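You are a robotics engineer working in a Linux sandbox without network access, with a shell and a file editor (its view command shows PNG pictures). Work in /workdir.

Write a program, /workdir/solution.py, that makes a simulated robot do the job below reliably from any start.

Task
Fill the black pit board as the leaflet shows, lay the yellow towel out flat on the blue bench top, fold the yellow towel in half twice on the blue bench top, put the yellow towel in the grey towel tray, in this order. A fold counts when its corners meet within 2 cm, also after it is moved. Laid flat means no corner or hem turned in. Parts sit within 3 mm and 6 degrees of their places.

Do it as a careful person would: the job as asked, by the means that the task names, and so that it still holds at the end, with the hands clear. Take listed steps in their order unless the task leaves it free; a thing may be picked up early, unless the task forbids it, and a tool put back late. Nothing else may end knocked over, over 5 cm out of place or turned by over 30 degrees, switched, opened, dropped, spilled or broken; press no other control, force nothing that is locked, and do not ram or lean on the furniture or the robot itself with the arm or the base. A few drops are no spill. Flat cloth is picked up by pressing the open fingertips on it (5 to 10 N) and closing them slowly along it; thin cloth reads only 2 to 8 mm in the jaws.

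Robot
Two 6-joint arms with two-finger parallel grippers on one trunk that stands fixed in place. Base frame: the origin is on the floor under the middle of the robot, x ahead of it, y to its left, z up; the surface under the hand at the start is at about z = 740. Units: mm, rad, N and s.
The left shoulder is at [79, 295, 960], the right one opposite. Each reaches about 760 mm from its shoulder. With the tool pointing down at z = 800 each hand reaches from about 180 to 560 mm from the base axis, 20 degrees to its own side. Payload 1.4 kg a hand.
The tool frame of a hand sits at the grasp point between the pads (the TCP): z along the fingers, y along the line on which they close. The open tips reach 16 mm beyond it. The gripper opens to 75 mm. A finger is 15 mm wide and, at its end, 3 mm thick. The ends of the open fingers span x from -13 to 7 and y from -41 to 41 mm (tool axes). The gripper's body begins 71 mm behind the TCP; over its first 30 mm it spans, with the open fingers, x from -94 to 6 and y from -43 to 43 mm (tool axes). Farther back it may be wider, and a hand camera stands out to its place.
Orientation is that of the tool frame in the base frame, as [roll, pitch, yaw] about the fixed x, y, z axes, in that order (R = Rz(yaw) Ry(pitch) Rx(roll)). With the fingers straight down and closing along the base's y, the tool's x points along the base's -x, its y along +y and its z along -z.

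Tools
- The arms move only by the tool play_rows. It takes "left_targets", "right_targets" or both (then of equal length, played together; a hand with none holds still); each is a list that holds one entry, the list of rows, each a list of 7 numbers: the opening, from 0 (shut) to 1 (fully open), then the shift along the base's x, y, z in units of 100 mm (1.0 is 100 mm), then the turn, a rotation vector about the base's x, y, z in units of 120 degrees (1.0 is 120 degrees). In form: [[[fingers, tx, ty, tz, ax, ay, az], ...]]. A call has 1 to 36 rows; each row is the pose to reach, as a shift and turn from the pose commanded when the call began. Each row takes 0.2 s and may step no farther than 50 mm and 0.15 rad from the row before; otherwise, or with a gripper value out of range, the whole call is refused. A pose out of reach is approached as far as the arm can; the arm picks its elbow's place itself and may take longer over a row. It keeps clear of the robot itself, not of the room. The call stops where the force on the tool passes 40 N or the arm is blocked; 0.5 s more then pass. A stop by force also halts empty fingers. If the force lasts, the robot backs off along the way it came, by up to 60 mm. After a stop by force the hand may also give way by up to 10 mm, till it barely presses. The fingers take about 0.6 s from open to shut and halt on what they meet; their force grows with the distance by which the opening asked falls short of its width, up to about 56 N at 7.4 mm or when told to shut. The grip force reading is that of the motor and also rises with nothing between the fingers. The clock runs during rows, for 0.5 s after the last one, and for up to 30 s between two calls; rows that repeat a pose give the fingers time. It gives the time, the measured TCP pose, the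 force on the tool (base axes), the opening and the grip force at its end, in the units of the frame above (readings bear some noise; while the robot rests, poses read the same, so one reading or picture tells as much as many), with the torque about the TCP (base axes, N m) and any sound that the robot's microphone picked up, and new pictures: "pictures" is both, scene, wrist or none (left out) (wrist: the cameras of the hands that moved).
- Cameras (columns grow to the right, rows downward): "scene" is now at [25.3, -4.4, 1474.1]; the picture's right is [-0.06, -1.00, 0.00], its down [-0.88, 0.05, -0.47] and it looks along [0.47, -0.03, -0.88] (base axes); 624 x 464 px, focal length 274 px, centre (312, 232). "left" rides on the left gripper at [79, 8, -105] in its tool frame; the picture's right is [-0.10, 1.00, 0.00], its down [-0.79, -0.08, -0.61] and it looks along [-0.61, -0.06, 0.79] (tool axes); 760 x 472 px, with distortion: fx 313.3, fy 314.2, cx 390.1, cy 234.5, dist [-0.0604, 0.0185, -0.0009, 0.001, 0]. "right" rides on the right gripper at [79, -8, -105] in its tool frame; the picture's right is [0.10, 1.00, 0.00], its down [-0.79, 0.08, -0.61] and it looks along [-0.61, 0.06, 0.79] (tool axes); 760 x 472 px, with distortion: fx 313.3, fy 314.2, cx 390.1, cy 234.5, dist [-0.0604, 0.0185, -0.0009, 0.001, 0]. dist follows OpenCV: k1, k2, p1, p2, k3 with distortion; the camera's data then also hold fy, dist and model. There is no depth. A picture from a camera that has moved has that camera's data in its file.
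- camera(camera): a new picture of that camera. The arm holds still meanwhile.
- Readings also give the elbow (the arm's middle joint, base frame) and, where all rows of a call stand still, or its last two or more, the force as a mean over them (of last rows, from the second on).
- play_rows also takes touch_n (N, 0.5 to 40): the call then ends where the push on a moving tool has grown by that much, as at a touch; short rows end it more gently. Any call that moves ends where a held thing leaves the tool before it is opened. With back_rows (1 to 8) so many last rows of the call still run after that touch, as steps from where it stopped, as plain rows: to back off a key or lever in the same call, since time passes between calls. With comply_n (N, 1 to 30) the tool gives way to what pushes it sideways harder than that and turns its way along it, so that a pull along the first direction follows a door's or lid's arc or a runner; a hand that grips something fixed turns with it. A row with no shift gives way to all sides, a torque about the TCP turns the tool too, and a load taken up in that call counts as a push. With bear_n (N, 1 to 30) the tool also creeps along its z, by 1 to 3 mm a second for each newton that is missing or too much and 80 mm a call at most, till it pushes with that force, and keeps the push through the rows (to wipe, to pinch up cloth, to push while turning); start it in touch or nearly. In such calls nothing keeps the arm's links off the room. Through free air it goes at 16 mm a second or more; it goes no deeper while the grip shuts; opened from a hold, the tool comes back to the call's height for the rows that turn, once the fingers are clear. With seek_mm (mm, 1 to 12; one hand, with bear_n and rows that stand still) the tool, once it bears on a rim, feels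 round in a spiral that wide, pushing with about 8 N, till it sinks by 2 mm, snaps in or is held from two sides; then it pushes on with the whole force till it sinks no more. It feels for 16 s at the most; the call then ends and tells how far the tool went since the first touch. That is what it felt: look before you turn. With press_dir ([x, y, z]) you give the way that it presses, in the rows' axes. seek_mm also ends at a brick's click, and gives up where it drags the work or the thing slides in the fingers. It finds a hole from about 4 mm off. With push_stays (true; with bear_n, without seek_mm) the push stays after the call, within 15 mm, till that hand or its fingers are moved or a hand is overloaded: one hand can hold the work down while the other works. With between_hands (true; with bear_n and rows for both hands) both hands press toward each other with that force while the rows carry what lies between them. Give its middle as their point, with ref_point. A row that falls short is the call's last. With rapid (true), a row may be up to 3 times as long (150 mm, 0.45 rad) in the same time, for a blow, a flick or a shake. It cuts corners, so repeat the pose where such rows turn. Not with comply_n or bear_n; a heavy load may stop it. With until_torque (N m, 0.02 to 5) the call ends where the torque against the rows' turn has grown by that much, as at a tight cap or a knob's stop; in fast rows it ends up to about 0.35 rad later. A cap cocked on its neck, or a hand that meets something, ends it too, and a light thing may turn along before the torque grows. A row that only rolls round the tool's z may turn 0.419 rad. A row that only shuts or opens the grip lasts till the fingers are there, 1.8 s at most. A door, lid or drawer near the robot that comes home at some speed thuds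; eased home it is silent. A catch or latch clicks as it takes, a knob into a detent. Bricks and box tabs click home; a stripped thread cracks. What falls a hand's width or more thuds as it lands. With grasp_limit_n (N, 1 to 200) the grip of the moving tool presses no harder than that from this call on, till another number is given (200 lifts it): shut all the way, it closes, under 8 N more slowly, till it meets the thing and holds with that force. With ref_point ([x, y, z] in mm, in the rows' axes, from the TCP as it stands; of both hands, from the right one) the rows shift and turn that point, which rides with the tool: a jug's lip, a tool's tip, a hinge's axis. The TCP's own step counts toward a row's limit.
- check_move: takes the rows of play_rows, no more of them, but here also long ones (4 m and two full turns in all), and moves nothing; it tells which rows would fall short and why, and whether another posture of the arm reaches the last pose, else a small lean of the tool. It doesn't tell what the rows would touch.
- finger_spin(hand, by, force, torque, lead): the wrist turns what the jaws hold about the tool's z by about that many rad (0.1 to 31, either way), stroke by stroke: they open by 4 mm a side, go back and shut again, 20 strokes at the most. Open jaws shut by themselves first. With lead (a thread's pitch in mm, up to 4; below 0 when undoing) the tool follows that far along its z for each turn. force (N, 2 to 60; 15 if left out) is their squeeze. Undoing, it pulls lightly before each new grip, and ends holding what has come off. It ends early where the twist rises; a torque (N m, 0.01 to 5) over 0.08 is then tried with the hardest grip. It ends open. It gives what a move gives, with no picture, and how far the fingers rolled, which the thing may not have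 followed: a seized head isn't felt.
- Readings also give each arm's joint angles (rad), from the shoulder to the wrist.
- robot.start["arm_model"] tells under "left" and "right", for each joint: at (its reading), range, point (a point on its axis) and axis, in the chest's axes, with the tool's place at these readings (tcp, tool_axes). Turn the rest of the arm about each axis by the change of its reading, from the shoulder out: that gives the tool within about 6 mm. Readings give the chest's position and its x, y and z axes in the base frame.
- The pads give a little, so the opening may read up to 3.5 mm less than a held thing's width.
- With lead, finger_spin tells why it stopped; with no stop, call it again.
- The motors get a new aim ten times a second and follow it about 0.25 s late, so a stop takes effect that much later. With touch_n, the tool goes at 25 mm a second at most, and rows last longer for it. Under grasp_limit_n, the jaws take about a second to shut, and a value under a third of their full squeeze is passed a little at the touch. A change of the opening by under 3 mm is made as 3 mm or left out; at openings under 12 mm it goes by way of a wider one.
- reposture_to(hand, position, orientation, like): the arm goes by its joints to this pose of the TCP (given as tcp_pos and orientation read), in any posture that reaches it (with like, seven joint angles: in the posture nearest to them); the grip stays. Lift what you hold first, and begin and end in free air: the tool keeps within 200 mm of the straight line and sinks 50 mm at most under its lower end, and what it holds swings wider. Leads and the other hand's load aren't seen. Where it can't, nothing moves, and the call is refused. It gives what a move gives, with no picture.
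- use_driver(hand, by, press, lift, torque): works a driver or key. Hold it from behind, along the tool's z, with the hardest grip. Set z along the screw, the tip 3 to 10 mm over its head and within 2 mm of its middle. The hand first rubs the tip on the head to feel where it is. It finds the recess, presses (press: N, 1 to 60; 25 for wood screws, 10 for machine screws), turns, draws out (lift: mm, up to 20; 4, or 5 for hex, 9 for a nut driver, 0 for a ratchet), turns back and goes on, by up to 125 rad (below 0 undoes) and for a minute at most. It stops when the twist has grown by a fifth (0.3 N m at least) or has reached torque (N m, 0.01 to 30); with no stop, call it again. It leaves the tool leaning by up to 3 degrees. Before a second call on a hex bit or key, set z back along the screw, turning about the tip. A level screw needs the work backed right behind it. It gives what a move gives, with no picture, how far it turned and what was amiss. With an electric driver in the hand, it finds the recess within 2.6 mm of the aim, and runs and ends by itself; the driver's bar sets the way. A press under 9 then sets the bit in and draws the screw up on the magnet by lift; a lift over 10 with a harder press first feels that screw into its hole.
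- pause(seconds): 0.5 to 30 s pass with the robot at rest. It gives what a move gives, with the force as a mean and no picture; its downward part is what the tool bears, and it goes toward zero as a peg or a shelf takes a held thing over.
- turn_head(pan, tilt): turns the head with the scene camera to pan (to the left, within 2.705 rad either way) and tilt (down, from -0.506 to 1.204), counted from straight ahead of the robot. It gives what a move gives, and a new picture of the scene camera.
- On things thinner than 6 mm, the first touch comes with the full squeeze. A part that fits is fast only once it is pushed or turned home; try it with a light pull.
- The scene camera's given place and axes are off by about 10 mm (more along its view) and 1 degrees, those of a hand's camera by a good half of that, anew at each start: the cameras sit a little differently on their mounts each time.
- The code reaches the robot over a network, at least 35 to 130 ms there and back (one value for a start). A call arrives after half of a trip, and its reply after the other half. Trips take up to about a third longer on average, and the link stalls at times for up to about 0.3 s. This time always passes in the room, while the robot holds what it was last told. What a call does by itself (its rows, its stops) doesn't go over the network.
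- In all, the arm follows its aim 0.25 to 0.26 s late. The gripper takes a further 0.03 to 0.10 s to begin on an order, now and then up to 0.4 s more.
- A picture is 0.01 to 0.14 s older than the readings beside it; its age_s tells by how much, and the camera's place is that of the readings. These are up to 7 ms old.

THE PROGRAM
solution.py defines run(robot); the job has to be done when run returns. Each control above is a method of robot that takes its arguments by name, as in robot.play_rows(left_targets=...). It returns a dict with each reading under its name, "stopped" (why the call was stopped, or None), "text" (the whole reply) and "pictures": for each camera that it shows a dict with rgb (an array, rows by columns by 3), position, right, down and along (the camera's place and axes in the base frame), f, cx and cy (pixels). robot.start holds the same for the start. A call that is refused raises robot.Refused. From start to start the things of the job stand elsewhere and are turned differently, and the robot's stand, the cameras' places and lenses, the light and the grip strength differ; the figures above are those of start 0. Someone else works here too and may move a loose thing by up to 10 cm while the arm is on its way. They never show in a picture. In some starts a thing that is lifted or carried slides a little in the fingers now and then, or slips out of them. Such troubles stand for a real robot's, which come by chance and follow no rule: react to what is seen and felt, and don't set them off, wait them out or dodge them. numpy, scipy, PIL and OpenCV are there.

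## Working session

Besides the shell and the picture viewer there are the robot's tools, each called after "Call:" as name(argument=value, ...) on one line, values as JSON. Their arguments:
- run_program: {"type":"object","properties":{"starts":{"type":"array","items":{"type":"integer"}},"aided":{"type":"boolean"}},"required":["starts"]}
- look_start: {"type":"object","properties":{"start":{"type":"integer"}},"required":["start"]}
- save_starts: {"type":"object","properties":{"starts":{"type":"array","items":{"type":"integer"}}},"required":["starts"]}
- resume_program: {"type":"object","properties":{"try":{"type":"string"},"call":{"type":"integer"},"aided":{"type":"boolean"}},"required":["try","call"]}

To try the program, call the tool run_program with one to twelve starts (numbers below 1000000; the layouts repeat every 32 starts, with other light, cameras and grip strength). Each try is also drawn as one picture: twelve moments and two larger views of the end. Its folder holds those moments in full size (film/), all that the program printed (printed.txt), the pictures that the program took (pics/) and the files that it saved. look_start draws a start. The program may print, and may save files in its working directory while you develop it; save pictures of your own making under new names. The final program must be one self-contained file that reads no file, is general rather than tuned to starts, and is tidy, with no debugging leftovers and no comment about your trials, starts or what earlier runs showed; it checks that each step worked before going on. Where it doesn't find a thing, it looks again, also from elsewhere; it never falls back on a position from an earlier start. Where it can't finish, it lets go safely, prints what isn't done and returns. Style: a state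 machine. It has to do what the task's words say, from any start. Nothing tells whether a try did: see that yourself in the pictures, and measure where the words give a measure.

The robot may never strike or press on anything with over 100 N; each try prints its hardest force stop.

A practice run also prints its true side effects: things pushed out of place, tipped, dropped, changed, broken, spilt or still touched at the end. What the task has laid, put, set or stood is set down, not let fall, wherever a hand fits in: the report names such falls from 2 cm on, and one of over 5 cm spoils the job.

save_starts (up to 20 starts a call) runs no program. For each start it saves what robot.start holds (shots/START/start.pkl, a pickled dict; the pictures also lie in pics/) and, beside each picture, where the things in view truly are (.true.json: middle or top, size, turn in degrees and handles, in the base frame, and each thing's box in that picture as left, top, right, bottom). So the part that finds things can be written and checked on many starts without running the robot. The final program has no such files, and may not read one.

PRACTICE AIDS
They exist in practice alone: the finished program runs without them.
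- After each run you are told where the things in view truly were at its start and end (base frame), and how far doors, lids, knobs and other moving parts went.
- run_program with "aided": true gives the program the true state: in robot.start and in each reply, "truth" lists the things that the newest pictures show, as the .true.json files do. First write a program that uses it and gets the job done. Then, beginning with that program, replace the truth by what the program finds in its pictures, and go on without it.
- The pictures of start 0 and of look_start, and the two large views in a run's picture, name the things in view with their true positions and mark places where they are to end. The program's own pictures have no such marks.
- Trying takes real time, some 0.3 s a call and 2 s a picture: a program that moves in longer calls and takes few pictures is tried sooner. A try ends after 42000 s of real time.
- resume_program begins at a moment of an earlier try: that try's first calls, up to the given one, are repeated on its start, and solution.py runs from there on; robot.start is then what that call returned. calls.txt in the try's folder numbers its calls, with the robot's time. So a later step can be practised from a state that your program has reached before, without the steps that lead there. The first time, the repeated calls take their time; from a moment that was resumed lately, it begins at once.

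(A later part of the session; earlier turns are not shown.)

```bash
cd /workdir; cat src/75_strokes.py src/80_towel.py
```

```text
# ---------------------------------------------------------------- strokes: pinching the cloth and carrying it

PINCH_LEANS = {-30: 0, -15: 0, 0: 0, 15: 0, 25: 0, 35: 0.2, 42: 1.2}  # the wrist yields when it presses aslant
CARRY_STYLES = np.array(list(itertools.product(range(-60, 61, 12), (*PINCH_LEANS, 52, 65), range(-45, 46, 15))))
WITHDRAWAL = pose([0, 0, -45])
EMPTY = 1.0  # jaws that read less than this hold nothing

Stop = collections.namedtuple("Stop", "point heading roll", defaults=(0.0,))
Route = collections.namedtuple("Route", "cost paths")


class Manner(typing.NamedTuple):
    """How to make a stroke. Between its first two stops the jaws close on the bench. Angles are in degrees."""

    openings: tuple  # at these two stops
    rolls: tuple  # likewise
    lean: float
    bite: tuple  # the least and the most that the jaws may read with the right layers between them
    release: float  # the opening for letting go
    free: bool = False  # whether the hand may turn and tilt as suits the arm, once it holds


def tips_at(point, heading, lean, roll=0.0):
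    """The tool pose that has the foremost edge of the fingertips at a point."""
    turn = rz(heading) @ rx(roll) @ ry(math.pi - lean)
    return pose(point, turn) @ pose([-6.5 * np.clip(lean / rad(15), -0.85, 1), 0, -16.2])


def skid(arm, T):
    """How far the fingertips slide outwards when they bear on the bench, because the joints are soft."""
    return 3.0 * give_of(arm.hand, arm.angles_at(T)) * [1, 1, 0]


def scoop(edge, outward, manner):
    """The first two stops for taking an edge: one finger pins the cloth, the other sweeps it up from outside."""

    def half_span(opening, roll):
        return opening / 2 * (UP * math.sin(roll) - outward * math.cos(roll))

    jaws = list(zip(manner.openings, np.radians(manner.rolls)))
    pin = edge + 8 * outward + UP + 2 * half_span(*jaws[0])
    return [Stop(pin - half_span(opening, roll), bearing(outward) - math.pi / 2, -roll) for opening, roll in jaws]


def cheapest(routes):
    return min(filter(None, routes), key=lambda route: route[0], default=None)


def part_of(paths, first, last=None):
    return {arm: path[first:last] for arm, path in paths.items()}


class Ground:
    """A map of how far each spot of the bench top lies from things, from the edges and from the head's blind zone."""

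    CELL, LOW = 3.0, np.array([100.0, -900.0])

    def __init__(self, scene, things):
        x, y = np.mgrid[0:300, 0:600] * self.CELL + self.LOW[:, None, None]
        low, high = scene.bounds()
        free = ((x > max(low[0] - 6, 180)) & (x < high[0]) & (y > low[1]) & (y < high[1])).astype(np.uint8)
        for solids, T in things:
            cells = self.cells(apply(T, np.vstack([solid.points for solid in solids])))
            cv2.fillConvexPoly(free, cv2.convexHull(cells[:, ::-1].astype(np.int32)), 0)
        self.map = self.CELL * (cv2.distanceTransform(free, cv2.DIST_L2, 5) - cv2.distanceTransform(1 - free, cv2.DIST_L2, 5))

    def cells(self, points):
        return np.clip(((points[..., :2] - self.LOW) / self.CELL).round().astype(int), 0, [299, 599])

    def room(self, middles, turn, length, width):
        """The least clearance round rectangles whose length lies along a direction."""
        share = np.linspace(-0.5, 0.5, 16)
        rim = np.array([(s * length, e * width, 0) for a in share for b in (-0.5, 0.5) for s, e in ((a, b), (b, a))])
        cells = self.cells(np.asarray(middles)[..., None, :] + rim @ rz(turn).T)
        return self.map[cells[..., 0], cells[..., 1]].min(-1)


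class Stroker:
    """Finds hand poses for the stops of a stroke, and makes the stroke."""

    def __init__(self, mover):
        self.mover, self.rig, self.scene, self.arms = mover, mover.rig, mover.scene, mover.arms
        self.pinching, self.doubted = {}, None

    def route(self, arm, stops, manner, mate=None, but=()):
        """The cheapest Route of an arm through some stops, clear of the other arm's balls at each; or None."""
        clearance = self.mover.room(arm, self.scene.heap, *but, other=False)

        def pose_at(k, style):
            point, heading, roll = stops[k]
            roll = roll * math.copysign(1, 90 - style[0]) + rad(style[2])
            return tips_at(point, heading + rad(style[0]), rad(style[1]), roll)

        def awkwardness(style, first, last):
            cost = 0.0
            if any(strain(arm, pose_at(k, style)) == math.inf for k in range(first, last + 1)):
                return math.inf
            for k in range(first, last + 1):
                T, width = pose_at(k, style), manner.release if k else manner.openings[0]
                poses = [T] + [shifted(T, UP * 45)] * (k == 0) + [T @ WITHDRAWAL] * (k == len(stops) - 1)
                apart = gap_between(arm.balls(T, width), mate[k]) - ARMS_APART if mate else math.inf
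                room = min(apart, *(clearance(P, width, True) for P in poses))
                cost += (max(strain(arm, P) for P in poses) + crowding(room - 5)) / (3 if k else 1)
            return cost

        def styles_for(side):
            fixed = 2 if manner.free else len(stops)
            leans = [(c + 0.03 * abs(lean - manner.lean), np.array([side, lean, 0])) for lean, c in PINCH_LEANS.items()]
            leans = [(c + self.mover.whim(pose_at(0, style)), style) for c, style in leans]
            best = least_costly(leans, lambda choice: awkwardness(choice[1], 0, fixed - 1))
            if not best:
                return None
            cost, styles = best[0], [best[1]] * fixed
            options = CARRY_STYLES + [side, 0, 0]
            for k in range(fixed, len(stops)):
                changes = (norm(options - styles[-1], axis=1) / 70) ** 2
                twists = (norm(options - styles[0], axis=1) / 55) ** 2 * (k / len(stops)) ** 4
                best = least_costly(zip(changes + twists, options), lambda choice: awkwardness(choice[1], k, k))
                if not best:
                    return None
                cost, styles = cost + best[0], styles + [best[1]]
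            return cost, styles

        best = cheapest(map(styles_for, (0, 180)))
        return best and Route(best[0], {arm: [pose_at(k, style) for k, style in enumerate(best[1])]})

    def plan(self, strokes, manner, but=()):
        """The cheapest Route for one or two arms, each with some (cost, stops) to choose from; or None."""
        whole, mate = Route(0.0, {}), None
        for arm, choices in strokes.items():
            best = None
            for cost, stops in sorted(choices, key=lambda choice: choice[0]):
                route = (not best or cost < best.cost) and self.route(arm, stops, manner, mate, but)
                best = cheapest([best, route and Route(cost + route.cost, route.paths)])
            if not best:
                return None
            whole = Route(whole.cost + best.cost, whole.paths | best.paths)
            mate = [arm.balls(T, manner.openings[0]) for T in best.paths[arm]]
        return whole

    def solo(self, choices, manner, but=()):
        """The cheapest Route for either arm alone, or None."""
        return cheapest(self.plan({arm: choices}, manner, but) for arm in self.arms.values())

    def displacement(self, arm, point, reach=60):
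        """How far the towel's rim round a point lies from where the head saw it, by the hand's picture; or None."""
        view, slack, cell = self.rig.hand_view(arm), 10, 2.5
        plan = Plan(view, point - reach, point + reach, BENCH + 4, cell)
        free = unhidden(view, view.things + gripper(self.mover.other(arm).T, self.mover.other(arm).width))
        valid = ((plan.of(free) > 0.5) & plan.seen).astype(np.float32)
        seen = plan.of(yellow(view).astype(np.float32)) > 0.5
        expected = np.zeros(np.array(valid.shape) + 2 * slack, np.float32)
        cells = (self.scene.towel.rim[:, :2] - plan.low) / cell + slack
        cv2.fillPoly(expected, [(cells[:, ::-1] * 16).round().astype(np.int32)], 1, shift=4)
        wrong = cv2.matchTemplate(expected, valid * (1 - 2 * seen).astype(np.float32), cv2.TM_CCORR) + (valid * seen).sum()
        shifts = -cell * (np.moveaxis(np.indices(wrong.shape), 0, 2) - slack)
        k = np.unravel_index((wrong + 0.1 * (shifts**2).sum(2)).argmin(), wrong.shape)
        return np.r_[shifts[k], 0], wrong[k] / (valid.sum() + 100)

    def approach(self, goals, manner):
        """Bring the open fingertips to just over their places, and see that the towel still lies there.

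        The head has the last word where it sees the towel unchanged after a doubt.
        """
        middle = self.scene.towel.middle
        for k, (arm, T) in enumerate(list(goals.items())[:: (-1) ** self.mover.misses]):
            arm.opening = manner.openings[0]
            self.mover.travel(arm, shifted(T, UP * 45), margin=18, but=(self.scene.heap,), alone=k == 0)
        for arm, T in goals.items():
            shift, mismatch = self.displacement(arm, T[:3, 3])
            if (norm(shift) > 20 or mismatch > 0.25) and (self.doubted is None or norm(self.doubted - middle) > 5):
                self.doubted = middle
                raise Trouble("the towel is not where it was seen")
        for height in (20, 11):
            self.rig.settle({arm: shifted(T, UP * height) for arm, T in goals.items()}, tries=1)

    def sweep_shut(self, paths, manner):
        """Close the jaws on the bench from the first pose of each path to the second, and then shut them."""
        rows = {}
        for arm, (start, end, *_) in paths.items():
            lag = arm.true(arm.aim)[:3, 3] - start[:3, 3]
            shifts = lag - np.outer([0.4, 0.8, 1, 1, 1, 1, 1], skid(arm, start))
            rows[arm] = [arm.reading_at(shifted(T, shift)) for T, shift in zip(line(start, end, 7), shifts)]
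            arm.opening = manner.openings[1]
        widths = np.linspace(*manner.openings, 8)[1:]
        self.rig.send(rows, {arm: widths for arm in paths}, bear_n=5, press_dir=[0, 0, -1])
        self.rig.grip({arm: 0 for arm in paths}, bear_n=5, press_dir=[0, 0, -1])

    def pinch(self, route, manner):
        """Take the towel at the start of a Route and raise it a little; gives the rest of its paths."""
        if not route:
            raise Trouble("the towel is out of reach")
        paths = route.paths
        self.approach({arm: path[0] for arm, path in paths.items()}, manner)
        self.pinching = paths
        self.rig.press(paths, 5, 5)
        self.sweep_shut(paths, manner)
        widths = [arm.width for arm in paths]
        self.rig.lift({arm: UP * 35 + skid(arm, path[0]) for arm, path in paths.items()})
        if not all(manner.bite[0] < width < manner.bite[1] for width in widths + [arm.width for arm in paths]):
            self.release(manner.openings[0])
            raise Trouble("a pinch has not taken the layers it should")
        return part_of(paths, 2)

    def carry(self, paths, speed=0.4, rest=0):
        """Follow paths in step, by straight lines."""
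        lines = {arm: [T for A, B in zip([arm.T] + path, path) for T in line(A, B, 4)] for arm, path in paths.items()}
        if self.rig.play(lines, speed, rest, trust=0.7) or any(arm.width < EMPTY for arm in paths):
            raise Trouble("the towel has slipped or caught on something")

    def lay(self, paths, manner):
        """Carry the cloth to just the place where the paths end, and let it go."""
        self.carry(paths)
        self.rig.settle({arm: path[-1] for arm, path in paths.items()}, tries=1, speed=0.3)
        self.release(manner.release)

    def trail(self, route, manner):
        """Make a stroke whose end need not be exact."""
        self.carry(self.pinch(route, manner), 0.5)
        self.release(manner.release)

    def set_down(self):
        """End a stroke that went wrong: at its end if the cloth has slipped, else back where it began."""
        if self.pinching:
            passed = max(np.argmin([strides(arm.T, T) for T in path]) for arm, path in self.pinching.items())
            way = 1 if any(arm.width < EMPTY for arm in self.pinching) else -1
            paths = {arm: [shifted(T, UP * 10) for T in path[passed::way]] for arm, path in self.pinching.items()}
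            try:
                self.rig.play(paths, 0.4, trust=1.0)
            finally:
                self.release(40)

    def release(self, opening):
        """Open the jaws and draw the fingers out of the cloth."""
        arms, self.pinching = self.pinching, {}
        self.rig.grip({arm: opening for arm in arms}, 2)
        paths = {}
        for arm in arms:
            free = within_reach(arm, arm.T, shifted(arm.T @ WITHDRAWAL, UP * 5))
            paths[arm] = line(arm.T, free, 4) + line(free, within_reach(arm, free, shifted(free, UP * 40)), 4)
        self.rig.play(paths, 0.3, trust=1.0)
# ---------------------------------------------------------------- handling the towel

CORNER = Manner(openings=(44, 8), rolls=(9, 9), lean=22, bite=(EMPTY, 11), release=30, free=True)
TIP = CORNER._replace(bite=(EMPTY, 22), release=36)
HEM = Manner(openings=(44, 8), rolls=(9, 9), lean=12, bite=(EMPTY, 6.8), release=26)
END = Manner(openings=(44, 8), rolls=(9, 9), lean=25, bite=(4.5, 12), release=26)
STACK = Manner(openings=(56, 16), rolls=(15, 32), lean=15, bite=(6.5, 20), release=34)
WALL = Manner(openings=(36, 36), rolls=(0, 0), lean=10, bite=(0.8, 8), release=24)

# Paths of the fingertips on which hanging cloth is laid without tucking under, as (distance, height): the distance
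# counts from where the held hem is to lie, towards the rest of the cloth.
DRAWING_OUT = ((365, 298), (312, 272), (222, 200), (112, 95), (50, 32), (28, 14))
REVERSING = ((-5, 298), (12, 268), (72, 252), (125, 203), (190, 115), (240, 50), (255, 18))
FOLD_LAYING = ((-45, 298), (-28, 268), (30, 252), (82, 202), (125, 138), (100, 100), (56, 62), (35, 26), (33, 16))
FOLD_ROLL = -27
USUAL_FACING = rad(-150)
INSET = 15
RUN_UP = 60  # the bench that a hanging hem needs before the line on which it is to lie

# Where the upper corners go in the first fold, from the lower ones (ahead, left). They are set aside because they
# become the inner layer, which has the shorter way round the second fold.
CORNER_OFFSETS = np.array([[-10.5, 8.5, 0], [-15.0, 8.5, 0]])
DRAWING_HEIGHT = 52
DRAWING_ROLLS = (32, 16, 0, 0, 0, 0, 0, 0)
CENTRING = ((0.2, 36, 28), (0.7, 36, 12), (1.1, 22, 0))  # share of the way, height, roll

Place = collections.namedtuple("Place", "cost middle turn")


def square(middle, turn, side=SHEET):
    """A square's corners, anticlockwise from the near left one."""
    return middle + side / 2 * np.array([[-1, 1, 0], [-1, -1, 0], [1, -1, 0], [1, 1, 0]]) @ rz(turn).T


def strip_of(sheet, setback, sidestep):
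    """The corners of the strip that a sheet gives, when its hems come to lie so far behind and beside the near one."""
    left = unit(sheet[0] - sheet[1])
    ahead = np.cross(left, UP)
    hems = (sheet[0] + sheet[1]) / 2 + setback * ahead + sidestep * left
    return hems + SHEET / 2 * np.array([left, -left, ahead - left, ahead + left])
< truncated lines 282-373 >
... start) * (1 - math.cos(angle)) / 2 - draw * along
                height = 7 + 100 * math.sin(angle) + 4.5 * angle
                stops.append(Stop(point + UP * height, taking[0].heading, min(rad(roll), 0.4 * angle)))
            choices.append(((55 - roll) / 5 + draw / 15, taking + stops))
        return self.stroker.solo(choices, END)

    def stowing(self, stack):
        """The Route for taking the stack by its nose and drawing it over the rim into the tray.

        The stack trails and never hangs, and the upright hand leaves its upper layers slack: so they do not shift.
        """
        outward, start = unit(np.cross(sides_of(stack)[1], UP)), stack.mean(0)
        taking = scoop((stack[1] + stack[2]) / 2, outward, STACK)
        (tips, heading, _), (middle, turn), choices = taking[1], self.scene.tray.spot(), []
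        lead, direct = (tips - start) @ outward, bearing(middle - start)
        for quarter, askew, steering in itertools.product((-1, 0, 1), (0, -10, 10, -20, 20), (1, 0.6, 0.2)):
            swing = wrap(turn - direct, math.pi / 2) + quarter * math.pi / 2 + rad(askew)
            final, ease = level(direct + swing), norm(middle - start) / 3
            track, bearings = curve(start, start + ease * outward, middle - ease * final, middle + 5 * final)
            turns = wrap(bearings - bearing(outward))
            turns += (1 - steering) * (np.linspace(0, turns[-1], len(turns)) - turns)
            heights = np.r_[0, np.full(len(turns) - 3, DRAWING_HEIGHT), 40, 20]
            points = track + lead * np.array([level(way) for way in bearings]) + np.outer(heights, UP)
            stops = taking + list(map(Stop, points[1:], heading + turns[1:], -np.radians(DRAWING_ROLLS)))
            if abs(swing) < rad(70):
                choices.append((abs(swing) * 1.5 + abs(askew) / 15 + 1.5 * (1 - steering), stops))
        return self.stroker.solo(choices, STACK)

    def centring(self, stack):
        """The Route for drawing a stack that leans on a wall of the tray, or hangs over it, to the middle."""
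        pull, outwards = way_in(self.scene.tray, stack), unit(np.cross(sides_of(stack), UP))
        k = (outwards @ pull).argmax()
        taking = scoop(stack[k] + sides_of(stack)[k] / 2, outwards[k], STACK)
        tips, heading, _ = taking[1]
        stops = [Stop(tips + share * pull + UP * z, heading, -rad(roll)) for share, z, roll in CENTRING]
        return self.stroker.solo([(0, taking + stops)], STACK)

    def finishing(self, strip):
        """What the second fold and the way into the tray cost together."""
        fold, middles = self.second_fold(strip), (strip + strip[[1, 0, 3, 2]]) / 2
        stack = np.array([strip[0], middles[1], middles[2], strip[3]])
        with self.scene.tray.supposed(shifted(self.scene.tray.T, self.scene.way_home())):
            stow = fold and self.stowing(stack)
        return 3 * fold.cost + stow.cost if stow else math.inf

    def scheme(self, sheet):
        """The best (cost, strip) for folding a sheet that lies flat, or None."""
        ground, choices = Ground(self.scene, self.scene.things(self.scene.heap)), []
        nearest = self.scene.bounds()[0][0] + RUN_UP
        for setback, sidestep in itertools.product(range(0, 149, 24), range(-120, 121, 40)):
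            strip = strip_of(sheet, setback, sidestep)
            room = ground.room(strip.mean(0), bearing(strip[0] - strip[1]), SHEET, SHEET / 2)
            remoteness = abs(strip[:2, 0].mean() - max(335, nearest + 10))
            if remoteness < 65 and strip[:2, 0].min() > nearest and (room > 20 or not sidestep):
                choices.append((remoteness / 50 + abs(sidestep) / 120, strip))

        def effort(choice):
            later = self.finishing(choice[1])
            first = later < math.inf and self.first_fold(sheet[:2], choice[1][:2])
            return (first.cost + later) / 3 if first else math.inf

        return least_costly(choices, effort)


class Spreader:
    """Makes room for the towel and lays it out flat."""

    def __init__(self, folder):
        self.folder, self.stroker, self.scene, self.arms = folder, folder.stroker, folder.scene, folder.arms
        self.mover, self.rig = self.stroker.mover, self.stroker.rig

    def places(self, count):
        """Some places with room for the spread towel, the best first."""
        ground, found, distinct = Ground(self.scene, self.scene.things(self.scene.heap)), [], []
        middles = np.array([[x, y, BENCH] for x in range(375, 520, 10) for y in range(-300, 301, 10)], float)
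        for turn in np.radians(range(-30, 31, 10)):
            room = ground.room(middles, turn, SHEET, SHEET)
            runway = ground.room(middles + 50 * level(turn), turn, SHEET, SHEET)
            costs = abs(middles - [435, 0, BENCH]) @ [0.01, 0.006, 0] + abs(turn) * 2
            costs += np.maximum(0, 35 - room) / 10 + np.maximum(0, 10 - runway) / 40
            found += [Place(cost, middle, turn) for cost, middle in zip(costs[room > 14], middles[room > 14])]
        for place in sorted(found, key=lambda place: place.cost):
            unlike = (norm(place.middle - other.middle) + 100 * abs(place.turn - other.turn) for other in distinct)
            if len(distinct) < count and all(difference > 35 for difference in unlike):
                distinct.append(place)
        return distinct

    def make_room(self):
        """The best place for the spread towel, and the shift by which the tray has to make way for that."""
        tray, choices, rated = self.scene.tray, [], []
        others = Ground(self.scene, self.scene.things(tray))
        for shift in [np.array([x, y, 0.0]) for x in (0, 30, 60, -60, -120) for y in range(0, -181, -30)]:
            with tray.supposed(shifted(tray.T, shift)):
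                if not shift.any() or others.room(*tray.spot(), 226, 216) > 0:
                    effort = 2.5 * shift.any() + abs(shift) @ [0.02, 0.008, 0]
                    choices += [(place.cost + effort, place, shift) for place in self.places(2 if shift.any() else 6)]
        for cost, place, shift in sorted(choices, key=lambda choice: choice[0]):
            if len(rated) < 10 and all(cost < total for total, *_ in rated) and (not shift.any() or self.tray_slide(shift)):
                with tray.supposed(shifted(tray.T, shift)):
                    scheme = self.folder.scheme(square(place.middle, place.turn))
                rated += [(cost + scheme[0] / 2, place, shift)] if scheme else []
        if not rated:
            raise Trouble("there is no room to spread the towel")
        return cheapest(rated)[1:]

    def is_free(self, place):
        return Ground(self.scene, self.scene.things(self.scene.heap)).room(place.middle, place.turn, SHEET, SHEET) > 8

    def make_way(self, stack):
        """The shift of the tray after which the stack can be drawn in, if possible its way home; or None."""
        tray, home = self.scene.tray, self.scene.way_home()
        others = Ground(self.scene, self.scene.things(tray))
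        nearer = [np.array([x, y, 0.0]) for x in (0, -40, -80, -120) for y in (0, 40, -40, 80)]
        for shift in [home] * int(norm(home) > 20) + sorted(nearer, key=norm):
            with tray.supposed(shifted(tray.T, shift)):
                suits = (not shift.any() or others.room(*tray.spot(), 226, 216) > 0) and self.folder.stowing(stack)
            if suits and (not shift.any() or self.tray_slide(shift)):
                return shift
        return None

    def tray_slide(self, shift):
        """The Route for sliding the tray by one of its walls, or None."""
        (middle, turn), choices = self.scene.tray.spot(), []
        for k, half in enumerate((111.5, 106.5, 111.5, 106.5)):
            outward = turn + k * math.pi / 2
            point = middle + half * level(outward) + UP * 9
            choices.append((0, [Stop(point + share * shift, outward + math.pi / 2) for share in (0, 0, 0.5, 1)]))
        return self.stroker.solo(choices, WALL, (self.scene.tray,))

    def slide_tray(self, shift):
        """Take the tray by a wall and slide it over the bench."""
        route = self.tray_slide(shift)
        if not route:
            raise Trouble("the tray is out of reach")
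        ((arm, path),) = route.paths.items()
        arm.opening = WALL.openings[0]
        self.mover.travel(arm, shifted(path[0], UP * 45), margin=20)
        for height in (22, 6, 0):
            self.rig.settle({arm: shifted(path[0], UP * height)}, tries=1, speed=0.3)
        self.stroker.pinching = route.paths
        self.rig.grip({arm: 0})
        if arm.width > WALL.bite[0]:
            self.scene.tray_touched = True
            self.rig.straight({arm: shifted(arm.true(arm.aim), shift)}, 0.25, rest=1)
        self.stroker.release(WALL.release)

    def holds(self, k, natural=0):
        """Ways of scooping up a tip of the rim, as (cost, two stops); the natural one is square to a hem."""
        tip, inward, holds = self.scene.towel.rim[k], self.scene.towel.inward(k), []
        for angle in (-45, -22, 0, 22, 45):
            outward = rz(rad(angle)) @ -inward
            stops = scoop(tip + 19 * inward + 14 / math.cos(rad(45 - abs(angle))) * outward, outward, CORNER)
            on_bench = (stops[0].point + 24 * outward)[0] > self.scene.bounds()[0][0]
            if on_bench and self.scene.towel.depth(stops[1].point) > 4:
                holds.append((abs(angle - natural) / 22, stops))
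        return holds

    def laying_points(self, laying, place):
        """Where a path for laying the towel runs at a place; farther off if the cloth would hang past the edge."""
        points = np.array([place.middle + (s - SHEET / 2) * level(place.turn) + UP * z for s, z in laying])
        spare = points[0, 0] - SHEET / 2 * abs(math.sin(place.turn)) - self.scene.bounds()[0][0]
        return points + [max(0, 25 - spare), 0, 0]

    def spreading(self, first, last, hands, laying, place):
        """The Route for taking the ends of a hem with these hands, letting the towel hang and laying it down."""
        towel, ahead, strokes = self.scene.towel, level(place.turn), {}
        laying = self.laying_points(laying, place)
        halfway = at_height((towel.rim[first] + towel.rim[last] + 2 * laying[0]) / 4, BENCH + 230)
        for hand, k, other, sense in zip(hands, (first, last), (last, first), (1, -1)):
            chord, hem = towel.rim[other] - towel.rim[k], bearing(towel.inward(k)) - sense * math.pi / 4
            across = level(place.turn - SIDE[hand] * math.pi / 2)
            swing = wrap(bearing(across) - bearing(chord))
            if abs(swing) > rad(125):
                return None
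            spin, strokes[self.arms[hand]] = swing + wrap(bearing(chord) - hem), []
            for cost, stops in self.holds(k, 45 * sense):
                (point, heading, _), final = stops[1], stops[1].heading + spin
                half, roll = SHEET / 2 - 2 - (point - towel.rim[k]) @ level(hem), level(final + math.pi / 2) @ ahead / 3
                slack = (SHEET - norm(chord)) / 4 + 8
                stops += [Stop(point + UP * 110, heading)]
                stops += [Stop(halfway - (half - slack) * rz(-swing / 2) @ across, final - spin / 2, roll / 2)]
                stops += [Stop(middle - half * across, final, roll) for middle in laying]
                strokes[self.arms[hand]].append((cost + abs(swing) / 2, stops))
        return self.stroker.plan(strokes, CORNER)

    def spread(self, laying, place, lenient):
        """Lay the towel out by two corners of a hem; tells whether any were within reach."""
        hems = self.scene.towel.hems(USUAL_FACING)
        count, doubt = (8, 8.0) if lenient else (4, 1.5)
        for _, a, b in [hem for hem in hems[:count] if hem[0] < hems[0][0] + doubt]:
            route = cheapest(self.spreading(a, b, hands, laying, place) for hands in itertools.permutations(SIDE))
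            if route:
                paths = self.stroker.pinch(route, CORNER)
                self.stroker.carry(part_of(paths, 0, 3), 0.6, rest=2)
                self.stroker.carry(part_of(paths, 3), 0.5)
                self.stroker.release(CORNER.release)
                return True
        return False

    def shake_out(self, place):
        """Let the towel hang by its far right tip and lay it down turned across, so that its layers part."""
        towel, choices = self.scene.towel, []
        for k, spin in itertools.product(towel.tips(), np.radians([-75, 75])):
            for cost, stops in self.holds(k):
                point, heading, _ = stops[1]
                stops += [Stop(point + UP * 110, heading)]
                stops += [Stop(middle, heading + spin) for middle in self.laying_points(DRAWING_OUT, place)]
                choices.append((cost + (point - towel.middle) @ [-0.04, 0.02, 0], stops))
        self.stroker.trail(self.stroker.solo(choices, TIP), TIP)

    def drag(self, pulls):
        """Pull the towel in the best of some ways, each given as (cost, index on the rim, point to pull it to)."""
        towel, choices = self.scene.towel, []
        for cost, k, goal in pulls:
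            pull = unit(goal - towel.rim[k])
            spin = np.clip(wrap(bearing(-pull) - bearing(towel.inward(k))), -1, 1) * (towel.depth(goal) < 0)
            for extra, stops in self.holds(k):
                start, heading, _ = stops[1]
                points = [start + UP * 45, (start + goal) / 2 + UP * 55, goal - 35 * pull + UP * 22, goal + UP * 14]
                stops += [Stop(point, heading + share * spin) for point, share in zip(points, (0, 0.6, 1, 1))]
                choices.append((cost + extra, stops))
        self.stroker.trail(self.stroker.solo(choices, CORNER), CORNER)

    def uncover(self, part, attempt):
        """Turn the towel's rim back from a part; if the part has not been seen, from each side in turn."""
        towel = self.scene.towel
        if not towel:
            raise Trouble(f"the {part.name} is nowhere to be seen")
        spot = towel.middle + 150 * level(attempt * rad(170)) if part.T is None else part.spot()[0]
        aside = 100 * unit(towel.middle - spot) + UP * 22
        distances = norm(towel.rim - spot, axis=1)
        self.drag([(distances[k] / 12, k, towel.rim[k] + aside) for k in np.argsort(distances)[:80:4]])

    def draw_near(self, place):
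        """Pull the towel by a hem's nearer end to the near side of its place."""
        towel = self.scene.towel
        ends = [min(hem[1:], key=lambda k: towel.rim[k, 0]) for hem in towel.hems(USUAL_FACING)[:1]]
        tips = [(norm(towel.rim[k] - place.middle + [150, 0, 0]) / 50 + 8 * (k not in ends), k) for k in towel.tips()]
        pulls = []
        for (cost, k), y in itertools.product(tips, (130, 70, 30, -10)):
            goal = place.middle + rz(place.turn) @ [-115, y, 0]
            pulls.append((cost + abs(70 - y) / 80 + max(0, 60 - norm(goal - towel.rim[k])) / 8, k, goal))
        self.drag(pulls)
```

```bash
cd /workdir; cat src/45_finding.py src/47_towel_sight.py
```

```text
# ---------------------------------------------------------------- finding things on the bench

TONE_WEIGHTS = np.array([0.7, 1.0, 1.0], np.float32)


def unhidden(view, things):
    """The mask of the pixels in which none of the things stands before the bench."""
    v, u = np.mgrid[1 : view.size[1] : 3, 1 : view.size[0] : 3]
    rays = view.rays(np.dstack([u, v])).reshape(-1, 3)
    free = (np.isinf(first_hit(things, view.eye, rays)[0]) & (rays[:, 2] < -0.2)).reshape(u.shape)
    free = cv2.erode(free.astype(np.float32), np.ones((3, 3)))
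    return cv2.resize(free, tuple(view.size), interpolation=cv2.INTER_LINEAR)


def bench_tone(view, free):
    """The tone of the bench top in this picture."""
    grid = np.mgrid[300:820:8, -460:420:8, 0:1].reshape(3, -1).T + [0, 0, BENCH]
    uv = view.project(grid)
    uv = uv[view.shows(uv) & ((grid - view.eye) @ view.T[:3, 2] > 30)].round().astype(int)
    tones = view.tones[uv[:, 1], uv[:, 0]][free[uv[:, 1], uv[:, 0]] > 0.5]
    blueness = tones[:, 2] - tones[:, 1]
    if len(tones) < 50:
        return tone(BENCH_BLUE)
    return np.median(tones[abs(blueness - np.percentile(blueness, 85)) < 0.06], axis=0)


class Plan:
    """What a picture shows of a level rectangle, seen from straight above: x runs down the rows, y along them."""

    def __init__(self, view, low, high, z, cell):
        self.low, self.z, self.cell = np.array(low[:2], float), z, cell
        x, y = np.mgrid[low[0] : high[0] : cell, low[1] : high[1] : cell]
        self.points = np.dstack([x, y, np.full(x.shape, z)])
        self.uv = view.project(self.points)
        self.seen = view.shows(self.uv, 1) & ((self.points - view.eye) @ view.T[:3, 2] > 30)
        self.view = view

    def of(self, image):
        return self.view.sample(image, self.uv)

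    def point(self, row, column):
        return np.r_[self.low + self.cell * np.array([row, column]), self.z]


def stencil(thing, turn, cell):
    """How a thing differs from its floor when seen from above, and the cells that count."""
    n = int(thing.radius / cell) + 4
    x, y = np.mgrid[-n : n + 1, -n : n + 1] * cell
    eye = np.array([0, 0, BENCH + 5000])
    rays = unit(np.dstack([x, y, np.full(x.shape, BENCH)]).reshape(-1, 3) - eye)
    tones = first_hit([(thing.solids, thing.at([0, 0], turn))], eye, rays)[2].reshape(x.shape + (3,))
    window = cv2.dilate((~np.isnan(tones[..., 0])).astype(np.float32), np.ones((5, 5)))
    difference = np.nan_to_num(tones - tone(BLACK if thing.is_on_plate() else BENCH_BLUE)).astype(np.float32) * TONE_WEIGHTS
    return cv2.GaussianBlur(difference, (0, 0), 0.8), window


def likely_spots(view, thing, free, low, high, count=4):
    """Resting poses at which the colours match a thing's; (score, pose) pairs, the best first."""
    cell = 6.0 if thing.radius > 100 else 3.0
    rim = thing.radius + 5 * cell
    plan = Plan(view, np.array(low[:2]) - rim, np.array(high[:2]) + rim, thing.floor + thing.height / 2, cell)
    towel = cv2.dilate(cv2.erode(yellow(view).astype(np.float32), np.ones((5, 5))), np.ones((11, 11)))
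    valid = (plan.of(free * (towel < 0.5)) > 0.5) * plan.seen.astype(np.float32)
    backdrop = np.median(view.tones[free > 0.5], axis=0) if thing.is_on_plate() else bench_tone(view, free)
    found = (plan.of(view.tones) - backdrop).astype(np.float32) * TONE_WEIGHTS * valid[..., None]
    power = (found**2).sum(2)
    turns = [0.0] if thing.radius < 30 else np.arange(0, thing.period - 0.01, rad(10))
    scores = []
    for turn in turns:
        wanted, window = stencil(thing, turn, cell)
        own = (wanted**2).sum(2)
        common = cv2.matchTemplate(found, wanted, cv2.TM_CCORR)
        total = cv2.matchTemplate(np.dstack([power, valid]), np.dstack([window, own]), cv2.TM_CCORR)
        scores.append(2 * common / (total + 0.3 * own.sum()))
    best, which = np.max(scores, axis=0), np.argmax(scores, axis=0)
    half, spots = len(window) // 2, []
    for _ in range(count):
        row, column = np.unravel_index(best.argmax(), best.shape)
        if best[row, column] > 0.25:
            spots.append((best[row, column], thing.at(plan.point(row + half, column + half), turns[which[row, column]])))
        cv2.circle(best, (int(column), int(row)), int(min(thing.radius * 1.5, 50) / cell), 0, -1)
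    return spots


def merit(fit):
    return fit.share * math.sqrt(fit.count)


def fit_at_rest(view, thing, rest, place, turns, count):
    """Fit a thing in one of its resting poses near a place, starting from the best `count` of some turns."""
    on_side, centre, fits = abs(rest[2, 2]) < 0.9, thing.middle(rest), []
    solids = [moved(solid, rest) for solid in (thing.lying_solids if on_side else thing.solids)]
    reach = min(60, (32 if on_side else 14) * view.focal[0] / norm(place - view.eye))
    feet = [pose(place, rz(turn)) for turn in turns]
    for _, foot in slide(view, solids, feet, reach, BENCH_BLUE)[:count] or [(0, feet[0])]:
        middle = view.on_plane(view.project(apply(foot, centre)), thing.floor + centre[2])
        start = pose(at_height(middle, thing.floor), rz(bearing(foot[:3, 0])))
        spread = [15, 15, 1 if isinstance(thing, Pen) else 2, 0.7, 0.7, 15]
        fits.append(Fit([view], solids, start, spread, reaches=(6, 4, 3, 2), behind=BENCH_BLUE))
        fits[-1].T = fits[-1].T @ rest
    return max(fits, key=merit)


def resting_fit(view, thing, T):
    """Fit a thing that rests near T; a pen may lie the other way round, a ring may have fallen over."""
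    (place, turn), usual, near = thing.spot(T), thing.rests[0], np.radians([0, -4, 4])
    if isinstance(thing, Pen):
        ways = [(place, turn)] + [(place - shift * level(turn), turn + math.pi) for shift in (0, 28)]
        return max((fit_at_rest(view, thing, usual, p, t + near, 2) for p, t in ways), key=merit)
    if not isinstance(thing, Ring):
        return fit_at_rest(view, thing, usual, place, turn + near, 3)
    turns = turn + np.arange(0, thing.period - 0.01, rad(15))
    upright = fit_at_rest(view, thing, usual, place, turns, 3)
    if upright.share > 0.85 and thing.rest(T) is usual:
        return upright
    ways = [(thing.rests[1], turns)] + [(rest, turn + np.radians(range(0, 360, 20))) for rest in thing.rests[2:]]
    fallen = max((fit_at_rest(view, thing, rest, place, turns, 3) for rest, turns in ways), key=merit)
    clearer = fallen.share > min(0.65, upright.share + 0.25) and merit(fallen) > 1.1 * merit(upright)
    return fallen if clearer and fallen.count > 25 else upright


def deck_offset(view):
    """How far from its place the robot's deck shows. The bench's edge can pass for its rim, but lies farther out."""
    spread, reaches = [15, 12, 0.1, 0.03, 0.03, 0.03], (10, 8, 5, 3, 2)
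    guesses = itertools.product((0, -25, 25), ((110, 110, 110), (40, 25, 20)))
    fits = [Fit([view], DECK, pose([x, 0, 0]), spread, pose(), reaches, floor) for x, floor in guesses]
    fits = [fit for fit in fits if fit.count > 35]
    if not fits:
        return np.zeros(3)
    nearest, clearest = min(fits, key=lambda fit: fit.T[0, 3] - fit.count / 30), max(fits, key=lambda fit: fit.count)
    return np.array([nearest.T[0, 3], clearest.T[1, 3], 0])


class Scene:
    """What is known of the bench and the things on it."""

    def __init__(self):
        self.bench, self.leaflet = Thing("bench", BENCH_TOP), Thing("leaflet", leaflet_solids())
        self.board, self.tray = Thing("pit board", board_solids()), Thing("tray", tray_solids(), 180)
        self.towel, self.heap, self.parts = None, None, kit()
        self.tray_home, self.tray_touched = None, False

    def seated(self):
        return [part for part in self.parts if part.seat is not None]

    def free_seats(self, part):
        return [seat for seat in part.seats if all(norm(seat - other.seat[:3, 3]) > 10 for other in self.seated())]

    def things(self, *but):
        """All that has been seen, as (solids, pose) pairs."""
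        for part in self.seated():
            part.T = self.board.T @ part.seat
        known = [self.board, self.tray, self.leaflet, self.heap, *self.parts]
        return [(DECK, pose())] + [(t.solids, t.T) for t in known if t and t.T is not None and t not in but]

    def obstacles(self, *but):
        walls = [] if self.bench.T is None else [(WALLS, self.bench.T)]
        things = [(TRAY_WALLS if solids is self.tray.solids else solids, T) for solids, T in self.things(*but)]
        return things + [(PLATFORM + HEAD_POLE, pose())] + walls

    def covers(self, part):
        """Whether the towel lies on a part."""
        return self.towel and any(self.towel.depth(ball) > 4 - ball[3] for ball in placed(part.T, part.balls))

    def note_tray(self, T):
        """Take note of the tray's pose. Its home goes along with it, unless it was the robot that moved it."""
        if not self.tray_touched:
            self.tray_home = T[:3, 3] + (0 if self.tray_home is None else self.way_home())
        self.tray.T, self.tray_touched = T, False

    def way_home(self):
        return at_height(self.tray_home - self.tray.T[:3, 3], 0)

    def bounds(self):
        return self.bench.T[:2, 3] - BENCH_HALF, self.bench.T[:2, 3] + BENCH_HALF

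    def open_bench(self, view, *but):
        """The mask of the pixels that should show bare bench."""
        free = unhidden(view, view.things + self.things(*but))
        v, u = np.mgrid[1 : view.size[1] : 3, 1 : view.size[0] : 3]
        on_top = (abs(view.on_plane(np.dstack([u, v]), BENCH) - self.bench.T[:3, 3])[..., :2] < BENCH_HALF).all(2)
        return free * cv2.resize(cv2.erode(on_top.astype(np.float32), np.ones((3, 3))), tuple(view.size))

    def open_plate(self, view, *but):
        """The mask of the pixels that should show the board's bare plate."""
        v, u = np.mgrid[1 : view.size[1] : 3, 1 : view.size[0] : 3]
        met = first_hit(view.things + self.things(*but), view.eye, view.rays(np.dstack([u, v])).reshape(-1, 3))[1]
        on_top = (met == id(self.board.solids[0])).reshape(u.shape)
        return cv2.resize(cv2.erode(on_top.astype(np.float32), np.ones((3, 3))), tuple(view.size))

    def find_bench(self, view):
        """Find the bench top; gives the view's pose, set right by that level rectangle and the robot's deck."""
        bare, view = view.among([(SHOULDERS, pose())]), view.among(self.things() + [(PLATFORM, pose())])
        free = unhidden(view, view.things)
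        blue = norm((view.tones - bench_tone(view, free))[..., 1:], axis=2) < 0.13
        mask = cv2.morphologyEx((blue & (free > 0.5)).astype(np.uint8), cv2.MORPH_OPEN, np.ones((5, 5)))
        rim = max(cv2.findContours(mask, cv2.RETR_EXTERNAL, cv2.CHAIN_APPROX_NONE)[0], key=len, default=[])
        if len(rim) < 400:
            raise Trouble("the bench top is not to be seen")
        hull, cut = cv2.convexHull(rim), cv2.erode(free, np.ones((21, 21)), borderValue=0) < 0.5
        outer = [p for p in rim[:, 0].tolist() if cv2.pointPolygonTest(hull, p, True) < 1.5 and not cut[p[1], p[0]]]
        rays, seen = view.rays(outer), view.on_plane(rim[:, 0], BENCH)
        guess = pose([seen[:, 0].max() - BENCH_HALF[0], (seen[:, 1].max() + seen[:, 1].min()) / 2, BENCH])

        def misses(d):
            T = nudged(guess, d)
            eye, along = apply(inv(T), view.eye), rays @ T[:3, :3]
            outside = (abs(eye - along * eye[2] / along[:, 2:])[:, :2] - BENCH_HALF).max(1)
            return np.r_[outside / 3, d[2] / 10, d[3:] / rad(0.5)]

        rough = nudged(guess, least_squares(misses, np.zeros(6), loss="soft_l1", x_scale="jac").x)
        fit = Fit([view], BENCH_TOP, rough, [5, 5, 5, 0.3, 0.3, 0.3], reaches=(3, 2), behind=(120, 120, 120))
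        levelled = pose(UP * BENCH) @ inv(fit.T) @ view.T
        if fit.share < 0.4 or abs(levelled[2, 3] - view.eye[2]) > 55:
            raise Trouble("the bench's edges are unclear")
        bare.T = pose(at_height(view.eye, levelled[2, 3]), levelled[:3, :3])
        T = shifted(bare.T, -deck_offset(bare))
        self.bench.T = pose(at_height(T[:3, 3] - levelled[:3, 3], BENCH))
        return T

    def find(self, view, thing, near=None, within=130, least=0.6):
        """Look for a resting thing in a view, all over its floor or near a point; gives its outline's fit."""
        but = [thing, *self.seated()] if thing is self.board else [thing]
        low, high = self.bounds() if near is None else (near[:2] - within, near[:2] + within)
        free = (self.open_plate if thing.is_on_plate() else self.open_bench)(view, *but)
        spots = likely_spots(view, thing, free, low, high, 6 if thing is self.tray else 3)
        if near is not None:
            spots.sort(key=lambda spot: norm(thing.spot(spot[1])[0] - near) / 400 - spot[0])
        turns = (0, math.pi / 2) if thing is self.tray else (0,)
        for _, T in spots:
            fits = [resting_fit(view.among(self.things(*but)), thing, T @ pose(R=rz(turn))) for turn in turns]
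            fit = max(fits, key=lambda fit: fit.share)
            if fit.share > least and fit.count > 20:
                return fit
        return None

    def find_leaflet(self, view):
        view, solids = view.among(self.things(self.leaflet)), self.leaflet.solids
        behind = self.board.spot()[0] + [250, 0, 0]
        guesses = [pose(behind + [0, y, 0], rz(rad(turn))) for y in (-160, 0, 160) for turn in (-8, 0, 8)]
        fit = resting_fit(view, self.leaflet, slide(view, solids, guesses, 50, BENCH_BLUE)[0][1])
        if fit.share < 0.4:
            raise Trouble("the leaflet is not to be seen")
        self.leaflet.T = fit.T

    def find_towel(self, view):
        """Note the towel's rim, and where it is in the way as a heap."""
        self.towel, self.heap = Patch.seen(view, *self.bounds()), None
        if self.towel:
            feet, top = np.array_split(self.towel.rim - self.towel.middle, 24), UP * 65
            sectors = [np.vstack([foot, foot + UP * 6, 0.55 * foot + top, 0 * top, top]) for foot in feet]
            self.heap = Thing("towel", [Solid(sector) for sector in sectors])
            self.heap.T = pose(self.towel.middle)

    def glimpse(self, view, parts):
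        """Note the likeliest place of each part; a closer look has to confirm it."""
        for part in parts:
            part.T, part.floor = None, BENCH
        free, taken = self.open_bench(view), []
        spots = [(*spot, part) for part in parts for spot in likely_spots(view, part, free, *self.bounds())]
        for score, T, part in sorted(spots, key=lambda spot: -spot[0]):
            balls = placed(T, part.balls)
            if score > 0.35 and part.T is None and all(gap_between(balls, other) > -8 for other in taken):
                part.T = T
                taken.append(balls)
# ---------------------------------------------------------------- seeing the towel

SHEET = 296.0
PACE = 2.0


def yellow(view):
    """How much each pixel looks like the towel, from 0 to 1."""
    red, blue = view.tones[..., 1], view.tones[..., 2]
    return np.clip((-blue - 0.15) / 0.5, 0, 1) * (red > -0.15) * (red < 0.2 - 0.3 * blue)


def area(polygon):
    return cv2.contourArea(polygon[:, :2].astype(np.float32))


class Patch:
    """The rim of the towel as a picture shows it: evenly spaced points, with the cloth to their left."""

    def __init__(self, ring):
        ring = ring[:: 1 if cv2.contourArea(ring[:, :2].astype(np.float32), True) > 0 else -1]
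        ring = gaussian_filter1d(ring, 1.5, axis=0, mode="wrap")
        run = np.r_[0, np.cumsum(norm(np.roll(ring, -1, 0) - ring, axis=1))]
        s = np.arange(0, run[-1], PACE)
        self.rim = np.c_[np.interp(s, run[:-1], ring[:, 0]), np.interp(s, run[:-1], ring[:, 1]), np.full(len(s), BENCH)]
        self.area = area(self.rim)
        moments = cv2.moments(self.rim[:, :2].astype(np.float32))
        self.middle = np.array([moments["m10"] / moments["m00"], moments["m01"] / moments["m00"], BENCH])

    @staticmethod
    def seen(view, low, high, z=BENCH + 4, cell=1.5):
        """The largest yellow patch within a rectangle, or None."""
        plan = Plan(view, low, high, z, cell)
        mask = ((plan.of(yellow(view).astype(np.float32)) > 0.5) & plan.seen).astype(np.uint8)
        mask = cv2.morphologyEx(mask, cv2.MORPH_OPEN, np.ones((3, 3)))
        rings = cv2.findContours(mask, cv2.RETR_EXTERNAL, cv2.CHAIN_APPROX_NONE)[0]
        ring = max((plan.points[ring[:, 0, 1], ring[:, 0, 0]] for ring in rings), key=area, default=None)
        return Patch(ring) if ring is not None and area(ring) > 2500 else None

    def depth(self, point):
        """How far a point lies inside the rim."""
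        return cv2.pointPolygonTest(self.rim[:, :2].astype(np.float32), (float(point[0]), float(point[1])), True)

    def turns(self, near, far):
        """How far the rim turns to the left at each point, judged by the stretches from near to far on both sides."""
        near, far = int(near / PACE), int(far / PACE)
        before = np.roll(self.rim, near, 0) - np.roll(self.rim, far, 0)
        after = np.roll(self.rim, -far, 0) - np.roll(self.rim, -near, 0)
        return np.arctan2(np.cross(before, after)[:, 2], (before * after).sum(1))

    def tips(self):
        """The indices of the rim's pointed places."""
        turns = self.turns(0, 16)
        return np.flatnonzero((turns == maximum_filter1d(turns, 15, mode="wrap")) & (turns > rad(40)))

    def inward(self, k):
        """The direction from a point of the rim into the cloth."""
        return unit(np.cross(UP, self.rim[(k + 11) % len(self.rim)] - self.rim[k - 11]))

    def corner(self, guess, turn):
        """The square corner near a guess that has a side along a direction, or None."""
        axes = rz(turn).T[:2]
        runs = abs(unit(np.roll(self.rim, -3, 0) - np.roll(self.rim, 3, 0)) @ axes.T) > 0.85
        for reach in (75, 50):
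            near = norm(self.rim - guess, axis=1) < reach
            sides = [(self.rim[near & runs[:, 1 - k]] - guess) @ axes[k] for k in (0, 1)]
            if min(map(len, sides)) < 8:
                return None
            guess = guess + [np.median(side) for side in sides] @ axes
        return guess if self.depth(guess) > -12 else None

    def waviness(self, ends):
        """How far the rim strays from the straight line between two neighbouring corners."""
        along, across = (offsets[0] for offsets in side_offsets(self.rim, np.array(ends)))
        return abs(across[(abs(along - 0.5) < 0.45) & (abs(across) < 40)]).max(initial=0)

    def hems(self, facing):
        """Stretches of the rim that may be a whole hem, as (doubt, first index, last index), the likeliest first.

        Those whose outer side faces in the given direction are preferred.
        """
        sharp, bends, choices = self.turns(0, 12), self.turns(0, 22), []
        for a, b in itertools.permutations(self.tips(), 2):
            stretch = np.arange(a, a + (b - a) % len(self.rim)) % len(self.rim)
            length, chord = len(stretch) * PACE, self.rim[b] - self.rim[a]
            if 120 < norm(chord) < SHEET + 15 and length < 1.5 * SHEET:
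                doubt = abs(length - SHEET + 12) / 30 + (length - norm(chord)) / 60
                doubt += 6 * (bends[stretch[12:-12]] ** 2).mean() + 4 * np.maximum(0, rad(75) - sharp[[a, b]]).sum()
                choices.append((doubt + 1.5 * (1 - unit(chord) @ level(facing + math.pi / 2)), a, b))
        return sorted(choices)

    def quad(self):
        """The corners, anticlockwise from the near left one, at which four straight sides fitted to the rim meet."""
        box = np.c_[cv2.boxPoints(cv2.minAreaRect(self.rim[:, :2].astype(np.float32))), np.full(4, BENCH)]
        box = np.array(sorted(box, key=lambda corner: bearing(corner - self.middle)))
        along, across = side_offsets(self.rim, box)
        lines = []
        for k in range(4):
            own = (abs(across).argmin(0) == k) & (abs(along[k] - 0.5) < 0.44)
            points = self.rim[own] if own.sum() > 4 else box[[k, (k + 1) % 4]]
            dx, dy, x, y = cv2.fitLine(points[:, :2].astype(np.float32), cv2.DIST_L2, 0, 0.01, 0.01).ravel()
            lines.append(np.cross([x, y, 1], [x + dx, y + dy, 1]))
        meets = np.cross(np.roll(lines, 1, 0), lines)
        corners = np.c_[meets[:, :2] / meets[:, 2:], np.full(4, BENCH)]
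        return np.roll(corners, -unit(sides_of(corners))[:, 1].argmin(), 0)

    def flaw(self):
        """How far the rim and its four straight sides lie apart at the most."""
        corners = self.quad()
        return max(abs(side_offsets(self.rim, corners)[1].min(0)).max(), *(-self.depth(c) for c in corners))


def sides_of(corners):
    return np.roll(corners, -1, 0) - corners


def side_offsets(points, corners):
    """For each side of a polygon and each point: its share of the way along that side, and how far it lies inside."""
    sides, reach = sides_of(corners)[:, None], points - corners[:, None]
    return (reach * sides).sum(2) / (sides**2).sum(2), np.cross(unit(sides), reach)[..., 2]
```

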